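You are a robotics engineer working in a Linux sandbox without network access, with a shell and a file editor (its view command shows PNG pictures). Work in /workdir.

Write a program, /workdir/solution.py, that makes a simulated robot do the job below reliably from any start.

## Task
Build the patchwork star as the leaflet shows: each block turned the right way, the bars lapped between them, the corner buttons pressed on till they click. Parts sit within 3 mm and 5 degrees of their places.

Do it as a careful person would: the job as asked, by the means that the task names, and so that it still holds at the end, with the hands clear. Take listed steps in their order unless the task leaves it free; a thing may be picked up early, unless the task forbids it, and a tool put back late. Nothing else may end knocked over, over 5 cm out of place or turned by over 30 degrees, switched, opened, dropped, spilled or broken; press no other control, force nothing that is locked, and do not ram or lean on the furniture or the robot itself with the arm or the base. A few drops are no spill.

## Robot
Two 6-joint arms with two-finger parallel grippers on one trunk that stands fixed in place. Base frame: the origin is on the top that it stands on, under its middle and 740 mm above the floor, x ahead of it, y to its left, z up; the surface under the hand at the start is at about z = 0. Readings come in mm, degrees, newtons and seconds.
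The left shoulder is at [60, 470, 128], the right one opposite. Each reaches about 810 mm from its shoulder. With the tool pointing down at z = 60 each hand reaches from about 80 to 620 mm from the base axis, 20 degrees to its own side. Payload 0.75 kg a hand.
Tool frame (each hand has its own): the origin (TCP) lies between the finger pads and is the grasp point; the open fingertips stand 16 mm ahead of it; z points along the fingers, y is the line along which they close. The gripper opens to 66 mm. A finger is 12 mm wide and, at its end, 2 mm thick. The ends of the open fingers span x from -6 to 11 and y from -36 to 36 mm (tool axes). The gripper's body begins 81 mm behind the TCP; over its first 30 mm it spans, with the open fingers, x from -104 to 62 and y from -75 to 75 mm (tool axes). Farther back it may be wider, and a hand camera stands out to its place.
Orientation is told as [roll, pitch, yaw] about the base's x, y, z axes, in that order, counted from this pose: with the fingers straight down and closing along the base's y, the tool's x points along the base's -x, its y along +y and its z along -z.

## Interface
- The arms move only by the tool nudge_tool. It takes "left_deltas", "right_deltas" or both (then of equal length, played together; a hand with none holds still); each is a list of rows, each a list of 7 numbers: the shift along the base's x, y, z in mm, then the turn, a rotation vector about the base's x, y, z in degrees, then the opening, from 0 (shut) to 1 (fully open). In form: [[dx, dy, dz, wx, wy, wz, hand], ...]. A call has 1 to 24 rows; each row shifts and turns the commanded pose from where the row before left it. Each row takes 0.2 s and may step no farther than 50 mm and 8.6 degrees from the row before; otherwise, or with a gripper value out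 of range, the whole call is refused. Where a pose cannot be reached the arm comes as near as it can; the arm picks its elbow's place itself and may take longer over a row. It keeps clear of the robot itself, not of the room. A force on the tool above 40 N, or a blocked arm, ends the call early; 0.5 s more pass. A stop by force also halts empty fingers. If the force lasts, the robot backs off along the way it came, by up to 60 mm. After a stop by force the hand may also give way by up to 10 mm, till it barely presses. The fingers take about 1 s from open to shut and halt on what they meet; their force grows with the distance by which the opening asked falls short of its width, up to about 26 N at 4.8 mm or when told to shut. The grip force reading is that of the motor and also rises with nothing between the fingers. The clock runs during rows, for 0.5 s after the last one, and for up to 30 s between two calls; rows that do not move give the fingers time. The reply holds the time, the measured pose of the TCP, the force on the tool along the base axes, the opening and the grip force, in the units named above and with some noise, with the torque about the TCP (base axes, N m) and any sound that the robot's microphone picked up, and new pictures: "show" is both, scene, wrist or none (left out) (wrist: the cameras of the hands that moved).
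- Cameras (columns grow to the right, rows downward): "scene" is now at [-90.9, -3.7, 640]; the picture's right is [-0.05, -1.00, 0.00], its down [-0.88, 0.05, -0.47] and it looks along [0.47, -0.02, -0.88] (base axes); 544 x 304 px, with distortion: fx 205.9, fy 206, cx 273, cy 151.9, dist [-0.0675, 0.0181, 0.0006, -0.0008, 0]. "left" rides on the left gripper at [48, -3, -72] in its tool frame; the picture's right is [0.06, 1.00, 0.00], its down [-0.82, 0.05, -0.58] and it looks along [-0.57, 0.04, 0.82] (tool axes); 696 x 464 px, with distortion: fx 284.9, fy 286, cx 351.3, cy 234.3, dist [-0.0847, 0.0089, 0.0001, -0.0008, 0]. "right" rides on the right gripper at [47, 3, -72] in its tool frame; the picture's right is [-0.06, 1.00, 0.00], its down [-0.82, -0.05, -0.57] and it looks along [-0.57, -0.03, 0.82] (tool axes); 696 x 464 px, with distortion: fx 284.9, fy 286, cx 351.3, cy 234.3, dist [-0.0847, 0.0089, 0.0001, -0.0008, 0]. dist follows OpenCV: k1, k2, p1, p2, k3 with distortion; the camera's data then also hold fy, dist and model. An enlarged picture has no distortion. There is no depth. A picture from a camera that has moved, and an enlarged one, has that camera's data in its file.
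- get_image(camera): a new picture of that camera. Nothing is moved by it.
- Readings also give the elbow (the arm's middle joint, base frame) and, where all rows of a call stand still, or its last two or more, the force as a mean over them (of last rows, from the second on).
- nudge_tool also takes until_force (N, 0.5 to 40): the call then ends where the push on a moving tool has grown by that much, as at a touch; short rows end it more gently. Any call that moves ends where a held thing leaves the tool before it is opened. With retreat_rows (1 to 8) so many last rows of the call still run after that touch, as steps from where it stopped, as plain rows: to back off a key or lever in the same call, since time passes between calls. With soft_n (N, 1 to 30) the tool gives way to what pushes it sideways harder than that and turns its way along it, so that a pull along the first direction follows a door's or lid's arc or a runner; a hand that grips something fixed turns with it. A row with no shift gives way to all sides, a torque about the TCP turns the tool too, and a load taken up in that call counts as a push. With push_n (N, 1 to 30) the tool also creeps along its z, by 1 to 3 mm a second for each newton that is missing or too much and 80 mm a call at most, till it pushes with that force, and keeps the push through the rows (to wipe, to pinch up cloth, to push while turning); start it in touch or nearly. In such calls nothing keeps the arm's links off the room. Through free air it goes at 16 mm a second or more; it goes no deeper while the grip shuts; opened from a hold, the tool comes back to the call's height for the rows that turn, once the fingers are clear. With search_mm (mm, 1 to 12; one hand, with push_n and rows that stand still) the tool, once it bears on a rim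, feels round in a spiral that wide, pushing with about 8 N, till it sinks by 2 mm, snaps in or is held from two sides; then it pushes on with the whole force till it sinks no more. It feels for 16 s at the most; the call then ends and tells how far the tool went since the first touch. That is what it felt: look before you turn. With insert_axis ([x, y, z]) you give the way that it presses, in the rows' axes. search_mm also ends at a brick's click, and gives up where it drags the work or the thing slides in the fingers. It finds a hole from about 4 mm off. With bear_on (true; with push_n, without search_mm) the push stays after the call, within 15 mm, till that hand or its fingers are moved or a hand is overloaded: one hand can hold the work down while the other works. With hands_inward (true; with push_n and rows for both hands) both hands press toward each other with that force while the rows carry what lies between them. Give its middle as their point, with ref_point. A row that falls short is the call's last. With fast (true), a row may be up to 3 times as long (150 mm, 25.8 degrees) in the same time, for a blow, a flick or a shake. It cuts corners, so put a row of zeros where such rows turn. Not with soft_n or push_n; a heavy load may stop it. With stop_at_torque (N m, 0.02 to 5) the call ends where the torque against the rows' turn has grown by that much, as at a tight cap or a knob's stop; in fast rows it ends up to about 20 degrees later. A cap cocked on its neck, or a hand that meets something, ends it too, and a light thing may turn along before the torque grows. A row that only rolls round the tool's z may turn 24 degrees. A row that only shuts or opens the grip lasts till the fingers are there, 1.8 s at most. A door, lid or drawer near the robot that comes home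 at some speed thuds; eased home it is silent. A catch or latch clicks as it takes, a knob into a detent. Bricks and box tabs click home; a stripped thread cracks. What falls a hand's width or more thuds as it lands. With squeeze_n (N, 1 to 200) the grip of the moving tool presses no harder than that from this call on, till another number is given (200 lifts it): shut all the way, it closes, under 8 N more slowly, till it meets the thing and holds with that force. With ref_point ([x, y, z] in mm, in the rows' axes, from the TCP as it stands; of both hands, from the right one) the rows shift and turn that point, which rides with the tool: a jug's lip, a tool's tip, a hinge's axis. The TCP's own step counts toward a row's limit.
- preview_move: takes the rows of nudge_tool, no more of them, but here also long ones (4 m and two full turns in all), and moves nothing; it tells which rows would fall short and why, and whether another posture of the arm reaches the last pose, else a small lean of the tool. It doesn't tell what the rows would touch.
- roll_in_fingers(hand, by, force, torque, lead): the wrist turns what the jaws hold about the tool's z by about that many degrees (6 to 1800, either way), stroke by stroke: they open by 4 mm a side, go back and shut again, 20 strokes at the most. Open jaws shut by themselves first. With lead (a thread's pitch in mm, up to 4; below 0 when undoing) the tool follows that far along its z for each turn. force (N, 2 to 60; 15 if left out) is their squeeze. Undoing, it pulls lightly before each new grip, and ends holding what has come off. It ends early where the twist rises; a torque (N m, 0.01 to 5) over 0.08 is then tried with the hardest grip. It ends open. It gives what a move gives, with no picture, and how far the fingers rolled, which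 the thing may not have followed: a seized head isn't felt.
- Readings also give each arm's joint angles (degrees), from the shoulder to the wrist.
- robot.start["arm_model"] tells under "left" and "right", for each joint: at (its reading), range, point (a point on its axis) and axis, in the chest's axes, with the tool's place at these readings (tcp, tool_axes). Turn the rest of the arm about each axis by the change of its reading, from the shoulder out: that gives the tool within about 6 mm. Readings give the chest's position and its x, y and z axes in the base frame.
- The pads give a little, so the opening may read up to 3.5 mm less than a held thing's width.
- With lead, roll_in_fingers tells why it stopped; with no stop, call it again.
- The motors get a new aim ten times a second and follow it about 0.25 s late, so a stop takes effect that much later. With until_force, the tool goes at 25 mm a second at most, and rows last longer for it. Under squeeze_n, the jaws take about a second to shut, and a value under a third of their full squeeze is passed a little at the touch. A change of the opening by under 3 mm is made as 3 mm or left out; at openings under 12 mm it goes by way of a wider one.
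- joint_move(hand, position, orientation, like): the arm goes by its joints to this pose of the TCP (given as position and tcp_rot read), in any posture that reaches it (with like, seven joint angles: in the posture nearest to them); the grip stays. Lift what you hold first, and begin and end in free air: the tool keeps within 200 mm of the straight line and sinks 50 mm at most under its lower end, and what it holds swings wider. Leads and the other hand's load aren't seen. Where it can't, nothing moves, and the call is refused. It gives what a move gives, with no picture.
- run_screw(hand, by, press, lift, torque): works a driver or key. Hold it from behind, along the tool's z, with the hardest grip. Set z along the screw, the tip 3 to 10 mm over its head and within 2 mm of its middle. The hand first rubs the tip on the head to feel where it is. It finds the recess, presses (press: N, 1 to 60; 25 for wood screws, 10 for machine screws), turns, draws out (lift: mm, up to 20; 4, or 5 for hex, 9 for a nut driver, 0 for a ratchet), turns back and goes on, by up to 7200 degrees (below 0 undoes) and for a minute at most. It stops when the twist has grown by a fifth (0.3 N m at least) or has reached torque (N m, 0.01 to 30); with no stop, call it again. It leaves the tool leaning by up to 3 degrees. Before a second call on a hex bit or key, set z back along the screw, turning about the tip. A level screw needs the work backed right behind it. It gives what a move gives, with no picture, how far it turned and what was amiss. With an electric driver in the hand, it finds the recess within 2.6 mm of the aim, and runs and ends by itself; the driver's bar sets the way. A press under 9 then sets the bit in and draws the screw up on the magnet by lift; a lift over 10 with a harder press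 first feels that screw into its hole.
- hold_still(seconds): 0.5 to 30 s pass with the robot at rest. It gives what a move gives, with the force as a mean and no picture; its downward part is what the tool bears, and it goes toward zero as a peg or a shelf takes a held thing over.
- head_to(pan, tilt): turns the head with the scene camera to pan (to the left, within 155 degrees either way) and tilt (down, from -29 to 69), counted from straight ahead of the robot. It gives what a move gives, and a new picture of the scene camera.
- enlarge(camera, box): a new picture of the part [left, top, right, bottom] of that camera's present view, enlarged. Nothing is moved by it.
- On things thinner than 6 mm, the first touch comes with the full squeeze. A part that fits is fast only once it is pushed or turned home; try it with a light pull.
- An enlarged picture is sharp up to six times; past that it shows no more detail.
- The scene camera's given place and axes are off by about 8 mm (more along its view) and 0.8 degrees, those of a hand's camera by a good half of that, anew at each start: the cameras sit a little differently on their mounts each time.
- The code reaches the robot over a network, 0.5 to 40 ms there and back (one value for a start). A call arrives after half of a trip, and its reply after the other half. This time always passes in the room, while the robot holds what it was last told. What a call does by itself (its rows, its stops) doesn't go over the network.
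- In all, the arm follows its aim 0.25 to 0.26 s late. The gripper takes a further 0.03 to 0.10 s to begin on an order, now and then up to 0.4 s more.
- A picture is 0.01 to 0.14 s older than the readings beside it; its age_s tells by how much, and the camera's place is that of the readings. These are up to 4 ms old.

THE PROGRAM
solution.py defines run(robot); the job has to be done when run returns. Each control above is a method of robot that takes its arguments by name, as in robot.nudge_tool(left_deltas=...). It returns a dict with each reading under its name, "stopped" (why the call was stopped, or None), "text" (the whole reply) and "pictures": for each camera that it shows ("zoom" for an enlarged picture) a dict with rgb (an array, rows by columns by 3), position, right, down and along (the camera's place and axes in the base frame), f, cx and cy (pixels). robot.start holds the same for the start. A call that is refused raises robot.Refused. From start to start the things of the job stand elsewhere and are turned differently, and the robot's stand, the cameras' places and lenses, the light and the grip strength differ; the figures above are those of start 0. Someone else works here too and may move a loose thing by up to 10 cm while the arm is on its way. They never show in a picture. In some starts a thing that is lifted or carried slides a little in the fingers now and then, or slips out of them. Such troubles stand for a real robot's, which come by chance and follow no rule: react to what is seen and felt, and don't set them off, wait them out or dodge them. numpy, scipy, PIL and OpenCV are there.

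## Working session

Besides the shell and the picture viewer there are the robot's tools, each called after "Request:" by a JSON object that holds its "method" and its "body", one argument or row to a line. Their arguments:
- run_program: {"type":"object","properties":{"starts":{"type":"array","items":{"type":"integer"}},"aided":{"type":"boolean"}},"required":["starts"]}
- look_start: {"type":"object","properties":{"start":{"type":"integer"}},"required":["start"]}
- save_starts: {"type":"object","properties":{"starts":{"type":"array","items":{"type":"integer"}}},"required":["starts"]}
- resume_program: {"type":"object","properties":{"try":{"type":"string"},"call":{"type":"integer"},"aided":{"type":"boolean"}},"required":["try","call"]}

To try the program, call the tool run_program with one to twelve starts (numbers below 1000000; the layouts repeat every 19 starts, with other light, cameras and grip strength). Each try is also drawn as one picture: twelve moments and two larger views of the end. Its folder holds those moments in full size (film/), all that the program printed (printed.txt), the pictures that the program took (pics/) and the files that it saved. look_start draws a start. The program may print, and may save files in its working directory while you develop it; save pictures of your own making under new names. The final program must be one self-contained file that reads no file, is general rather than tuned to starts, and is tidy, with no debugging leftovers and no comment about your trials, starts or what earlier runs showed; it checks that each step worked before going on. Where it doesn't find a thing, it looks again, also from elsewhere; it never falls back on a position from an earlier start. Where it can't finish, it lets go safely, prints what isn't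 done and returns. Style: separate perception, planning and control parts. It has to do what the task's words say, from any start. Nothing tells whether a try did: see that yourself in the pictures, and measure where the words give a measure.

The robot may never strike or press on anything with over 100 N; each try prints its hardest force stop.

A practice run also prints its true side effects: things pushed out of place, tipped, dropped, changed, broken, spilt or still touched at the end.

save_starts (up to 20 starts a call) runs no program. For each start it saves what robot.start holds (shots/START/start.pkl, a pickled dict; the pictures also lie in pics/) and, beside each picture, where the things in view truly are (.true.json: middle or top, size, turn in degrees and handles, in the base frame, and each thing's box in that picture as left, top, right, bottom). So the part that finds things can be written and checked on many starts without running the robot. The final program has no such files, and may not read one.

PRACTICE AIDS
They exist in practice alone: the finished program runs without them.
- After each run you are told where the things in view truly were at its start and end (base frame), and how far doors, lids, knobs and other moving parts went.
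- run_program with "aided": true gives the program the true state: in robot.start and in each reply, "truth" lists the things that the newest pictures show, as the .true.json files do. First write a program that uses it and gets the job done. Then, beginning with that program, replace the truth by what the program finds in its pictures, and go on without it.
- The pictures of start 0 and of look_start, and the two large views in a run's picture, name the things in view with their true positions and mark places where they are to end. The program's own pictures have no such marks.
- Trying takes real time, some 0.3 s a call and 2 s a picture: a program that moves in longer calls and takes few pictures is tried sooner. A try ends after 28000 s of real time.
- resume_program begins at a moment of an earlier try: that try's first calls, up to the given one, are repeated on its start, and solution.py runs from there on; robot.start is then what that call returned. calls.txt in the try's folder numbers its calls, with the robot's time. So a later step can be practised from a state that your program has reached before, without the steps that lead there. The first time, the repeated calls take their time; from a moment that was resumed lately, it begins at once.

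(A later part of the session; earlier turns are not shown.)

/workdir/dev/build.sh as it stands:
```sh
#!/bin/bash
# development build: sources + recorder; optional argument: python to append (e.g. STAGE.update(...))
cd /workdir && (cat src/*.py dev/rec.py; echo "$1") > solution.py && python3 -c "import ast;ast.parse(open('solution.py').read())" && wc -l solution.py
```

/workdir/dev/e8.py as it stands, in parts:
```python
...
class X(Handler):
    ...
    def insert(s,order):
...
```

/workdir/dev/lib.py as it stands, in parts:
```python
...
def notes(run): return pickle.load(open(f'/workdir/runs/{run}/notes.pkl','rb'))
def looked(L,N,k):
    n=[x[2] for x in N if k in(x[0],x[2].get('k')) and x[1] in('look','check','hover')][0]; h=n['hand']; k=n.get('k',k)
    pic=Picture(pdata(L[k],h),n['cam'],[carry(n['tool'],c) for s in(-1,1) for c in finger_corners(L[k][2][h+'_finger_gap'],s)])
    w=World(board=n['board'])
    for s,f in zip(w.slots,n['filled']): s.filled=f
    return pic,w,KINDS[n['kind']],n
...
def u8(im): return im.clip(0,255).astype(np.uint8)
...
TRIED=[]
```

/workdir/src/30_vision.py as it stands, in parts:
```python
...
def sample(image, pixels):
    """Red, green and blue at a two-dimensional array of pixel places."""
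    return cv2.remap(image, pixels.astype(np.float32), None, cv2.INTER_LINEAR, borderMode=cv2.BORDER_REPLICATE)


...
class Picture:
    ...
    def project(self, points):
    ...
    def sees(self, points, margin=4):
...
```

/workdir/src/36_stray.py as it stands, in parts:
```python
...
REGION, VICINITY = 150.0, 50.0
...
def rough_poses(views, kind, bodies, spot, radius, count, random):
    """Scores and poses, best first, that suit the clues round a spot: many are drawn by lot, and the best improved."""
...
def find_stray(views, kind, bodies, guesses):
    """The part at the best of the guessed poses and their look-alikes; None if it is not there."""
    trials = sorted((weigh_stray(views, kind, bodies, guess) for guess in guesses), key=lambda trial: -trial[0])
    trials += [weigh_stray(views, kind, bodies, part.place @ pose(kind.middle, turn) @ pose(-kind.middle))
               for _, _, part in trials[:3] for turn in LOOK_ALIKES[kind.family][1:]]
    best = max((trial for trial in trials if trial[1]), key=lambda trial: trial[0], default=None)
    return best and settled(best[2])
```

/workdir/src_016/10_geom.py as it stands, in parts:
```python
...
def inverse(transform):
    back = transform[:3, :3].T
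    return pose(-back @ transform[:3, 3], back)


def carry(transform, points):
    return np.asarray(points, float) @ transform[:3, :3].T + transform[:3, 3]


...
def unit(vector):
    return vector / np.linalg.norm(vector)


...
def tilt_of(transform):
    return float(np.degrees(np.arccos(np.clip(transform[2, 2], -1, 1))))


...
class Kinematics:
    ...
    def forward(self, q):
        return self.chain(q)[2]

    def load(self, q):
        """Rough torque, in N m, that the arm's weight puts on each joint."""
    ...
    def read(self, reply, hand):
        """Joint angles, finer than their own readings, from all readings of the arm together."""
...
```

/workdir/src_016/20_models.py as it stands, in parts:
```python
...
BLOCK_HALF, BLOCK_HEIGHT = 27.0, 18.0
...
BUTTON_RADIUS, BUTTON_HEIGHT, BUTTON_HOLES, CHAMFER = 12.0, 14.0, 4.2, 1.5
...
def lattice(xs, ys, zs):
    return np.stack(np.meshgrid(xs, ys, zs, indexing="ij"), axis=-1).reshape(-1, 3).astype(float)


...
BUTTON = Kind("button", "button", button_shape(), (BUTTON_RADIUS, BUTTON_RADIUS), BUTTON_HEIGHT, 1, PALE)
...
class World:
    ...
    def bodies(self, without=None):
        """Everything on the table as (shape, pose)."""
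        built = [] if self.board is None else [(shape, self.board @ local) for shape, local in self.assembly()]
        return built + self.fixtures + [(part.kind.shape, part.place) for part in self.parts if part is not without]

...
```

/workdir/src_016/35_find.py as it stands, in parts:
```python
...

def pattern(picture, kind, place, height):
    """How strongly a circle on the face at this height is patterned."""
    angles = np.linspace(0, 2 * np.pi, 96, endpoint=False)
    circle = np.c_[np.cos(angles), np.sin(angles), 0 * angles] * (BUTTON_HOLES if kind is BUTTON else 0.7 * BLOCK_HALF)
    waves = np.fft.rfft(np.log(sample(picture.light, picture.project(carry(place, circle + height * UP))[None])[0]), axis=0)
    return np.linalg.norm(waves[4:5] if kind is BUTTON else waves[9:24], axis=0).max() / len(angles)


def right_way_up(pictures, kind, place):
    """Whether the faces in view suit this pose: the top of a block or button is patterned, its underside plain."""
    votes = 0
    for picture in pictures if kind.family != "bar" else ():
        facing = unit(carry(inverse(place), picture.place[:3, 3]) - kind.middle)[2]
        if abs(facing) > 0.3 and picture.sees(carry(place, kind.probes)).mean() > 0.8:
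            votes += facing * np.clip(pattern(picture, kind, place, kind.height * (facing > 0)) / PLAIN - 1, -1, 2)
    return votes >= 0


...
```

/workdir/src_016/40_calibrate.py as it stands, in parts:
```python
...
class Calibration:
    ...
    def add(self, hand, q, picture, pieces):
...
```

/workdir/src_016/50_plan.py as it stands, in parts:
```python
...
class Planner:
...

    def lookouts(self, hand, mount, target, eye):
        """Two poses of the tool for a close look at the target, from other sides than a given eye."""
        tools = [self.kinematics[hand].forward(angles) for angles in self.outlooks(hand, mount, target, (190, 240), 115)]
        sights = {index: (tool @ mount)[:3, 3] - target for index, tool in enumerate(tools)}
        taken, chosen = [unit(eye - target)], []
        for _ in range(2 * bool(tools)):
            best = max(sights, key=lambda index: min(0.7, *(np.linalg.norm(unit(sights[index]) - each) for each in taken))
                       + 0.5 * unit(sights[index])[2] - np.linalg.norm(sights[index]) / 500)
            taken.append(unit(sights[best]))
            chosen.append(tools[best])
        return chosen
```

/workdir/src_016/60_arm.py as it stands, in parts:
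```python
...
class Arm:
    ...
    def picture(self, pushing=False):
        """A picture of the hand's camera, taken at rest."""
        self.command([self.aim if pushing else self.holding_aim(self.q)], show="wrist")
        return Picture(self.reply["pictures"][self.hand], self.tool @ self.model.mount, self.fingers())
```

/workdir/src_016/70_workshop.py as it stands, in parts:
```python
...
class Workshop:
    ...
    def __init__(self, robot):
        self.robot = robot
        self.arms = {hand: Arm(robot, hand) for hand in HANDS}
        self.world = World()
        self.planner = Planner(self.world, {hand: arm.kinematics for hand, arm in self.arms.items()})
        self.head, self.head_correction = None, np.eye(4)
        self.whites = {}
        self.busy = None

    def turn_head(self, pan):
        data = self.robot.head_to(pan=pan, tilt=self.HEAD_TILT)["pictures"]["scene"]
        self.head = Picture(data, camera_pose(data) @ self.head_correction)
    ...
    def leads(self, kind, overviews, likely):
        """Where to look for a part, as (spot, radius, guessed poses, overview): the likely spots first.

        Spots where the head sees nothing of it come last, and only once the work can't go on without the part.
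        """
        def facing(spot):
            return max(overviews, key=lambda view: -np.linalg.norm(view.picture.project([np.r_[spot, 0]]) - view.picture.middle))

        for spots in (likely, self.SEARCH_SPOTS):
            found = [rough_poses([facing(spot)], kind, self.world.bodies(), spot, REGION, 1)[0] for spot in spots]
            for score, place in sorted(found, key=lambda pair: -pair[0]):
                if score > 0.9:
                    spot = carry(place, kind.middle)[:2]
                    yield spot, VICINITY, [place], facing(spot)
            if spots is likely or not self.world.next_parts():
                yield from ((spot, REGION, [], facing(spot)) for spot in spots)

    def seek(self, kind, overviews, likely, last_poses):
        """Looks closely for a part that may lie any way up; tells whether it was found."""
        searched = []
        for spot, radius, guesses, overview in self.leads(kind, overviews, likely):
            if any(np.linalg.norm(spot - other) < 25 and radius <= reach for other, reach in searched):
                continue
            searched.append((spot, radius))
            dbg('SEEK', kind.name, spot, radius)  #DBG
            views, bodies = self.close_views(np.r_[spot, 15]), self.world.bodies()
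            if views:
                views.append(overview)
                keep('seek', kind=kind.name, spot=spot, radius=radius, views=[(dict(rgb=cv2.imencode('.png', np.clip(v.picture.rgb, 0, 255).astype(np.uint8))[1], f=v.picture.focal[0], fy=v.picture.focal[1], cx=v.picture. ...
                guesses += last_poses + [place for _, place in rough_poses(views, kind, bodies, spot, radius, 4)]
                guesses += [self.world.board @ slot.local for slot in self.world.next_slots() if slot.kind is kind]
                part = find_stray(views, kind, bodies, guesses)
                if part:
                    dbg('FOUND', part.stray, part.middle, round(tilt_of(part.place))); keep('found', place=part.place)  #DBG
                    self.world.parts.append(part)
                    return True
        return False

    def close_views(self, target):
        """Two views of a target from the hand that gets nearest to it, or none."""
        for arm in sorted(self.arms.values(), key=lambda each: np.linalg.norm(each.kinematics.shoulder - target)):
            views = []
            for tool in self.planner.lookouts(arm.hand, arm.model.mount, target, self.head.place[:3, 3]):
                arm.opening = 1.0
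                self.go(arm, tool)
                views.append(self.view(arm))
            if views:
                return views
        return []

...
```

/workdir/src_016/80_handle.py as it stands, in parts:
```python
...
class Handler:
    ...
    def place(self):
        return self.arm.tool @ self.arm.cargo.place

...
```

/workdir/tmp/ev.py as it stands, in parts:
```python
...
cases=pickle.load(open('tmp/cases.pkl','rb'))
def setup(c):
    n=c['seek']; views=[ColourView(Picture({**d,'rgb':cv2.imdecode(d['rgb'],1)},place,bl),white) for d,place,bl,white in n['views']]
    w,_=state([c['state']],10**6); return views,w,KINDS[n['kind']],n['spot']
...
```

```bash
cd /workdir && cat > tmp/cb2.py <<'EOF'
import sys; sys.path.insert(0,'/workdir/tmp'); sys.path.insert(0,'/workdir/dev')
from ev import *
def pat2(picture,place,height):
    angles=np.linspace(0,2*np.pi,48,endpoint=False)
    circle=np.c_[np.cos(angles),np.sin(angles),0*angles]*BUTTON_HOLES
    P=lattice(np.arange(-3,3.1,.75),np.arange(-3,3.1,.75),[height])[:,None]+circle
    W=np.abs(np.fft.rfft(np.log(sample(picture.light,picture.project(carry(place,P.reshape(-1,3))).reshape(len(P),-1,2))).mean(2),axis=1))/len(angles)
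    return (W[:,4]-W[:,3]).max()
def f(i):
    c=cases[i]; views,w,kind,spot=setup(c); rng=np.random.default_rng(0)
    s,p=rough_poses(views[-1:],kind,w.bodies(),spot,REGION,1,rng)[0]; lead=carry(p,kind.middle)
    R=rough_poses(views,kind,w.bodies(),*((lead[:2],VICINITY) if s>.9 else (spot,REGION)),4,rng); TRIED.clear()
    part=find_stray(views,kind,w.bodies(),[p for _,p in R]+[p]); out=f'{i}'
    seen=set()
    for x in sorted(TRIED,key=lambda x:-x[0])[:8]:
        pl=x[6].place; key=tilt_of(pl)>90
        if x[0]<1 or key in seen: continue
        seen.add(key); o=[]
        for v in views:
            pic=v.picture; fa=unit(carry(inverse(pl),pic.place[:3,3])-kind.middle)[2]
            if pic.sees(carry(pl,kind.probes)).mean()>.8 and abs(fa)>.3: o.append(f'f{fa:.1f} {pat2(pic,pl,kind.height*(fa>0)):.3f}')
        out+=f' | t{tilt_of(pl):.0f} {o}'
    return out
def g(run):
    L=load(run); N=notes(run); out=[]
    for k,what,n in N:
        if what=='hover' and n['kind']=='button':
            pic,w,kind,n=looked(L,N,k); pl=n['place']; fa=unit(carry(inverse(pl),pic.place[:3,3])-kind.middle)[2]
            out.append(f'{k}:f{fa:.1f} {pattern(pic,kind,pl,14*(fa>0)):.2f}/{pat2(pic,pl,14*(fa>0)):.3f}')
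    return run+' '+' '.join(out)
with mp.Pool(2) as P:
    for r in P.imap(f,[1,13,15,20,53,146,147,148,153,154,155]): print(r,flush=True)
    for r in P.imap(g,['015_start100','015_start101','015_start102','015_start103']): print(r,flush=True)
EOF
python3 tmp/cb2.py
```

```text
1 | t6 ['f0.9 0.126', 'f0.9 0.085', 'f0.9 0.117'] | t174 ['f-0.9 0.126', 'f-0.8 0.100', 'f-0.8 0.102']
13 | t170 ['f-0.9 0.163', 'f-0.7 0.107', 'f-0.9 0.165'] | t18 ['f0.8 0.186', 'f0.7 0.082', 'f0.9 0.145']
15 | t176 ['f-0.8 0.078', 'f-0.9 0.116', 'f-0.9 0.126']
20 | t3 ['f0.8 0.065', 'f0.9 0.161', 'f0.9 0.137'] | t157 ['f-0.4 0.019', 'f-1.0 0.151']
53 | t1 ['f0.9 0.163', 'f0.9 0.158', 'f0.7 0.073'] | t179 ['f-0.9 0.172', 'f-0.9 0.173', 'f-0.7 0.075']
146 | t0 ['f1.0 0.198', 'f0.9 0.174', 'f0.9 0.135'] | t178 ['f-0.9 0.204', 'f-0.9 0.188', 'f-0.9 0.146']
147 | t86 ['f0.5 0.111'] | t97 ['f-0.6 0.110']
148 | t96 ['f-0.5 0.072'] | t84 ['f0.5 0.081']
153 | t26 ['f0.6 0.132', 'f0.9 0.242', 'f0.9 0.170'] | t155 ['f-0.6 0.162', 'f-0.9 0.188', 'f-0.9 0.167']
154 | t84 ['f0.5 0.077'] | t96 ['f-0.5 0.063']
155 | t4 ['f0.8 0.143', 'f0.9 0.170'] | t173 ['f-0.8 0.160', 'f-0.9 0.180']
015_start100 308:f1.0 0.31/0.269 313:f1.0 0.42/0.369 504:f1.0 0.29/0.257 506:f1.0 0.44/0.357 2046:f1.0 0.28/0.223 2049:f0.9 0.34/0.306 2252:f1.0 0.30/0.279 2254:f1.0 0.43/0.341 2279:f1.0 0.28/0.248 2281:f1.0 0.42/0.359 2300:f1.0 0.28/0.247 2303:f1.0 0.42/0.385 2325:f1.0 0.37/0.311 2327:f1.0 0.50/0.395 2356:f1.0 0.29/0.251 2358:f1.0 0.44/0.391 2385:f1.0 0.01/0.003 2387:f1.0 0.01/-0.001 2441:f1.0 0.36/0.319 2443:f1.0 0.44/0.403 2470:f1.0 0.34/0.315 2472:f1.0 0.43/0.403
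015_start101 1386:f1.0 0.38/0.315 1388:f1.0 0.47/0.349 1413:f1.0 0.37/0.308 1418:f1.0 0.43/0.358 1434:f1.0 0.37/0.331 1436:f1.0 0.49/0.440 1461:f1.0 0.36/0.307 1464:f1.0 0.41/0.327 1489:f1.0 0.37/0.326 1491:f1.0 0.47/0.426
015_start102 362:f1.0 0.50/0.382 364:f0.9 0.52/0.361 1729:f1.0 0.26/0.230 1731:f1.0 0.41/0.327 1757:f1.0 0.49/0.422 1759:f1.0 0.56/0.447 1781:f1.0 0.51/0.453 1783:f1.0 0.53/0.443 1807:f1.0 0.25/0.216 1809:f1.0 0.37/0.312
015_start103 2291:f1.0 0.38/0.330 2293:f1.0 0.45/0.357 2313:f1.0 0.39/0.345 2315:f1.0 0.45/0.431 2342:f1.0 0.36/0.274 2345:f0.9 0.36/0.365 2378:f-0.2 0.02/0.020 2383:f-0.2 0.01/0.023 2410:f1.0 0.03/0.063 2495:f1.0 0.31/0.280 2497:f1.0 0.38/0.367 2526:f1.0 0.38/0.335 2528:f1.0 0.43/0.364 2554:f1.0 0.38/0.332 2556:f1.0 0.44/0.403 2583:f1.0 0.40/0.299 2585:f0.9 0.41/0.310 2619:f1.0 0.44/0.411 2624:f1.0 0.47/0.421 2665:f0.9 0.00/0.011 2746:f1.0 0.30/0.259 2748:f1.0 0.39/0.338 2830:f1.0 0.02/0.082
```

```bash
cd /workdir && python3 - <<'EOF'
p='/workdir/src/35_find.py'
s=open(p).read()
a=s.index('def pattern('); b=s.index('def right_way_up')
s=s[:a]+'''def pattern(picture, kind, place, height):
    """How strongly circles on the face at this height are patterned, by a block's dots or a button's four holes."""
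    angles, offsets = np.linspace(0, 2 * np.pi, 96, endpoint=False), np.linspace(-3, 3, 9)
    circle = np.c_[np.cos(angles), np.sin(angles), 0 * angles] * (BUTTON_HOLES if kind is BUTTON else 0.7 * BLOCK_HALF)
    pixels = np.array([picture.project(carry(place, circle + middle)) for middle in lattice(offsets, offsets, [height])])
    waves = np.linalg.norm(np.fft.rfft(np.log(sample(picture.light, pixels)), axis=1), axis=2) / len(angles)
    return np.max(waves[:, 4] - waves[:, 3]) if kind is BUTTON else np.median(waves[:, 9:24].max(1))


'''+s[b:]
open(p,'w').write(s)
p='/workdir/src/70_workshop.py'
s=open(p).read()
s=s.replace("        self.busy = None\n\n    def turn_head","        self.busy = None\n        self.random = np.random.default_rng(0)\n\n    def turn_head")
s=s.replace("spot, REGION, 1)[0] for spot in spots]","spot, REGION, 1, self.random)[0]\n                     for spot in spots]")
s=s.replace("guesses += last_poses + [place for _, place in rough_poses(views, kind, bodies, spot, radius, 4)]","guesses += [place for _, place in rough_poses(views, kind, bodies, spot, radius, 4, self.random)]\n                guesses += last_poses")
s=s.replace("self.planner.lookouts(arm.hand, arm.model.mount, target, self.head.place[:3, 3]):","self.planner.lookouts(arm.hand, arm.model.mount, target, self.head.place[:3, 3], self.random):")
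open(p,'w').write(s)
p='/workdir/src/50_plan.py'
s=open(p).read()
a=s.index('    def lookouts(')
s=s[:a]+'''    def lookouts(self, hand, mount, target, eye, random):
        """Two poses of the tool for a close look at the target, from other sides than an eye; they vary each time."""
        outlooks = self.outlooks(hand, mount, target, (190, 240), 115)
        tools = [self.kinematics[hand].forward(angles) for angles in outlooks]
        if not tools:
            return []
        sights = np.array([(tool @ mount)[:3, 3] - target for tool in tools])
        distances = np.linalg.norm(sights, axis=1)
        sights /= distances[:, None]
        merit = 0.5 * sights[:, 2] - distances / 500 + random.uniform(0, 0.15, len(tools))
        novelty, chosen = np.minimum(np.linalg.norm(sights - unit(eye - target), axis=1), 0.7), []
        for _ in range(2):
            best = np.argmax(merit + novelty)
            novelty = np.minimum(novelty, np.linalg.norm(sights - sights[best], axis=1))
            chosen.append(tools[best])
        return chosen
'''
open(p,'w').write(s)
EOF
cat > tmp/cb3.py <<'EOF'
import sys; sys.path.insert(0,'/workdir/tmp'); sys.path.insert(0,'/workdir/dev')
from ev import *
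def g(run):
    L=load(run); N=notes(run); out={}
    for k,what,n in N:
        if what=='hover' and 'bar' not in n['kind']:
            pic,w,kind,n=looked(L,N,k); pl=n['place']; fa=unit(carry(inverse(pl),pic.place[:3,3])-kind.middle)[2]
            if abs(fa)>.3: out.setdefault(kind.name,[]).append((round(pattern(pic,kind,pl,kind.height*(fa>0)),2),k,round(fa,1)))
    return run+' '+str({a:[(float(x),y,float(z)) for x,y,z in sorted(b)[:4]] for a,b in out.items()})
with mp.Pool(2) as P:
    for r in P.imap(g,['015_start100','015_start101','015_start102','015_start103']): print(r,flush=True)
EOF
python3 tmp/cb3.py; python3 tmp/ev.py 1 1 53 147 148 153 154 155 54 62 65 68 70 79| cut -c1-100
```

```text
015_start100 {'teal block': [(0.15000000596046448, 52, 1.0), (0.15000000596046448, 57, 1.0), (0.15000000596046448, 157, 1.0), (0.15000000596046448, 178, 1.0)], 'red block': [(0.1899999976158142, 203, 1.0), (0.20000000298023224, 81, 1.0), (0.20000000298023224, 104, 1.0), (0.20000000298023224, 220, 1.0)], 'yellow block': [(0.2199999988079071, 131, 1.0), (0.23000000417232513, 127, 1.0)], 'button': [(-0.0, 2387, 1.0), (0.009999999776482582, 2385, 1.0), (0.38999998569488525, 2046, 1.0), (0.41999998688697815, 2279, 1.0)]}
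015_start101 {'teal block': [(0.15000000596046448, 517, 0.9), (0.1599999964237213, 53, 1.0), (0.1599999964237213, 55, 1.0), (0.1599999964237213, 236, 1.0)], 'red block': [(0.20000000298023224, 83, 1.0), (0.20000000298023224, 107, 1.0), (0.20000000298023224, 110, 1.0), (0.20000000298023224, 140, 1.0)], 'yellow block': [(0.20999999344348907, 362, 1.0), (0.20999999344348907, 364, 1.0)], 'button': [(0.5299999713897705, 1461, 1.0), (0.5400000214576721, 1413, 1.0), (0.550000011920929, 1386, 1.0), (0.5699999928474426, 1434, 1.0)]}
015_start102 {'teal block': [(0.15000000596046448, 489, 1.0), (0.15000000596046448, 585, 1.0), (0.1599999964237213, 54, 1.0), (0.1599999964237213, 188, 1.0)], 'red block': [(0.20000000298023224, 283, 1.0), (0.20999999344348907, 136, 0.9), (0.20999999344348907, 285, 1.0), (0.20999999344348907, 313, 1.0)], 'yellow block': [(0.20999999344348907, 235, 1.0), (0.2199999988079071, 233, 1.0)], 'button': [(0.3700000047683716, 1807, 1.0), (0.4000000059604645, 1729, 1.0), (0.5400000214576721, 1809, 1.0), (0.5699999928474426, 1731, 1.0)]}
015_start103 {'teal block': [(0.10999999940395355, 375, 1.0), (0.1599999964237213, 53, 1.0), (0.1599999964237213, 1641, 1.0), (0.1599999964237213, 1643, 1.0)], 'red block': [(0.009999999776482582, 476, 0.9), (0.009999999776482582, 943, 0.9), (0.009999999776482582, 1282, 1.0), (0.009999999776482582, 1420, 1.0)], 'yellow block': [(0.20999999344348907, 1588, 1.0), (0.2199999988079071, 1586, 1.0)], 'button': [(0.019999999552965164, 2665, 0.9), (0.10000000149011612, 2410, 1.0), (0.14000000059604645, 2830, 1.0), (0.44999998807907104, 2746, 1.0)]}
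1 butt [] h1.30 d999 a1.18 FOUND d999 t6 ev3.0 q0.83 l0.88  8s 0s
53 butt [] h1.42 d999 a1.61 FOUND d999 t1 ev4.1 q0.89 l1.00  8s 0s
147 butt [] h1.59 d999 a1.34 FOUND d999 t86 ev3.9 q0.93 l1.00  8s 0s
148 butt [] h1.58 d999 a1.32 FOUND d999 t84 ev4.2 q0.92 l1.00  8s 0s
153 butt [] h1.41 d999 a1.31 FOUND d999 t26 ev4.5 q0.93 l0.96  8s 1s
154 butt [] h1.57 d999 a1.30 FOUND d999 t84 ev4.5 q0.92 l1.00  8s 1s
155 butt [] h1.79 d999 a1.28 FOUND d999 t4 ev3.2 q0.89 l0.92  8s 1s
54 red  [23] h1.42 d18 a1.36 FOUND d3 t23 ev3.8 q0.95 l0.97  8s 2s
62 teal [0] h1.52 d13 a1.52 FOUND d3 t0 ev3.4 q0.95 l0.99  8s 2s
65 teal [34] h1.63 d2 a1.58 FOUND d2 t33 ev3.3 q0.94 l1.00  8s 2s
68 red  [31] h1.45 d9 a1.48 FOUND d7 t29 ev3.9 q0.98 l1.00  8s 2s
70 teal [2] h1.47 d35 a1.37 FOUND d7 t2 ev2.7 q0.85 l1.00  8s 2s
79 red  [0, 0, 0] h1.28 d44 a1.14 FOUND d5 t1 ev3.1 q0.94 l0.97  8s 2s cov1 new[] miss['red block']
```

```bash
cd /workdir && cat > tmp/cb4.py <<'EOF'
import sys; sys.path.insert(0,'/workdir/tmp'); sys.path.insert(0,'/workdir/dev')
from ev import *
def crop(pic,P,sc):
    ctr=pic.project([P])[0]; M=np.array([[1,0,-(ctr[0]-80/sc)],[0,1,-(ctr[1]-80/sc)]])*sc
    return cv2.warpAffine(u8(pic.rgb)[:,:,::-1].copy(),M,(160,160),flags=cv2.INTER_CUBIC)
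rows=[]
for i,P in ((147,(184,185,12)),(148,(188,1,12)),(154,(188,1,12))):
    views,w,kind,spot=setup(cases[i]); rows+=[crop(v.picture,P,3) for v in views]
L=load('015_start103'); N=notes('015_start103')
for k in (2378,2383,2410,2665,2830):
    pic,w,kind,n=looked(L,N,k); rows.append(crop(pic,n['place'][:3,3],1.3))
cv2.imwrite('tmp/a.png',np.vstack([np.hstack(rows[:7]),np.hstack(rows[7:])]))
EOF
python3 tmp/cb4.py; awk '$1>=2376 && $1<=2412' runs/015_start103/dbg.txt | grep -v ' try ' | cut -c1-130
```

```text
2376 FOUND True [183.49 184.81  11.  ] 86
2376 SURVEY 4 4
2376 RESCUE left button [183.49 184.81  11.  ] cost 28.72 room 14.0 pad [ 0.   0.  10.5] dir [-0.98  0.   -0.17]
2378 hover 0.91 [ 2.1  -0.33 -0.66 -1.15 -0.49  0.  ]
2383 hover 0.86 [-2.25 -0.21  0.65 -0.68  1.91 -0.  ]
2384 at part [ 0.22 -0.86  0.74  0.14  0.32  0.2 ] [-0.3  0.2  2.1]
2385 gripped 22.2 [ 0.  -0.3  0.6]
2387   held 0.76 [ 0.2   0.58  0.35 -0.24 -0.02 -0.02]
2392 PUT 204 (array([185.06,   4.96,  12.  ]), 90, np.float64(8.539058201392018))
2394   held 0.79 [-0.11  0.04  0.02  0.02 -0.02  0.  ]
2396 down [-0.64  0.14 -0.74 -0.14 -0.41  0.19] [ 0.5  3.1 10.2]
2408 SURVEY 4 4
2408 MOVE right button [189.35   1.  ] [ 106.5 -106.5] lean 12 reach 532
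2410 hover 0.46 [ 2.58 -4.01 -0.05  0.   -0.01  0.  ]
2410 SETBACK the button is not where it was
```

View /workdir/tmp/a.png

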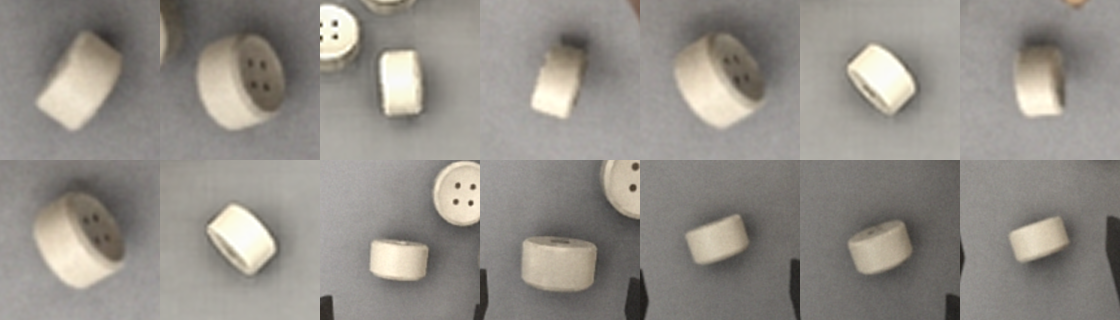

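```bash
cd /workdir && dev/build.sh "STAGE.update(block=0.07,bar=0.14,button=0.15,roll=0.3,most=2)" && cat dev/sum.py dev/brief.py dev/seeks.py
```

```text
2469 solution.py
import sys,re,glob
for d in sorted(glob.glob(f'/workdir/runs/{sys.argv[1]}_start*'),key=lambda s:int(s.split('start')[1])):
    try: lines=open(d+'/dbg.txt').read().split('\n')
    except FileNotFoundError: continue
    out=[]; 
    for l in lines:
        k=l.split(' ')[0]
        if ' RESULT ' in l:
            n=l.split()[2][0].upper() if 'button' not in l else 'o'; t=l.split()[-1]
            out.append(n+(f'{t}@{k}' if t!='1' else ''))
        elif 'SETBACK' in l: out.append(f'[{k}:'+re.sub(r'the |arm was stopped: stopped in row \d+ \(\w+ hand\)|; the com.*|\(the read.*','',l.split('SETBACK ')[1])[:48]+']')
        elif l.split()[1:2] and l.split()[1] in('STAGED','SEEK','FOUND','RESCUE','HANDOVER','VISIT'): out.append(l.split()[1].lower()+'@'+k)
        elif ' down ' in l: out.append('~')
        elif ' press ' in l and (not out or out[-1][0]!='P'): out.append(f'P@{k}')
    print(d.split('start')[1],' '.join(out))
import sys,re
run,a,b=sys.argv[1],int(sys.argv[2]),int(sys.argv[3]); out=[]
for l in open(f'/workdir/runs/{run}/dbg.txt'):
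    w=l.split()
    if not a<=int(w[0])<=b or w[1]=='board': continue
    g=[[float(x) for x in s.split()] for s in re.findall(r'\[([-\d\s.e+]*)\]',l)]
    f=lambda v:','.join('%.1f'%x for x in v)
    if w[1] in('held',): out.append(f"{w[0]} held {w[2]} {f([g[0][i] for i in(0,2,4)])}")
    elif w[1]=='try': continue
    elif w[1] in('look','ready','tap','sink','down'): out.append(f"{w[1]} {f(g[0][:3])} F{g[1][2]:.0f}")
    else: out.append(re.sub(r'\s+',' ',l.strip())[:90])
print(' | '.join(out))
import sys; sys.path.insert(0,'/workdir/dev'); from lib import *
def unknown(L,N,k):
    """true things near call k that the program's world does not hold"""
    w,_=state(N,k); known=[p.middle for p in w.parts]+[carry(w.board@s.local,s.kind.middle) for s in w.slots if s.filled]+[w.board[:3,3]+25*UP]
    out={}
    for j in range(max(0,k-25),k+1):
        if L[j][0]=='head_to' and j>k-25:
            pass
    js=[j for j in range(k,-1,-1) if L[j][0]=='head_to'][:3]+list(range(k-5,k+1))
    for j in js:
        for t in L[j][2].get('truth') or []:
            c=np.array(t['centre'])
            if min(np.linalg.norm(c-x) for x in known)>9: out[tuple(int(x) for x in np.round(c))]=t
    return out
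if __name__=='__main__':
  for run in sys.argv[1:]:
    L=load(run); N=notes(run); last=None
    for k,what,n in N:
        if what!='seek': continue
        u=unknown(L,N,k); f=[x[2]['place'] for x in N if x[0]==k and x[1]=='found']; kind=KINDS[n['kind']]
        near=[(c,t['name'][:5],t['tilt'],t['yaw']) for c,t in u.items() if t['name'].split()[-1]==kind.family and abs(np.array(c[:2])-n['spot']).max()<150]
        if near or f: print(run[4:],k,kind.name,n['spot'].round(),near,'FOUND %s %d'%(carry(f[0],kind.middle).round(),tilt_of(f[0])) if f else '')
```

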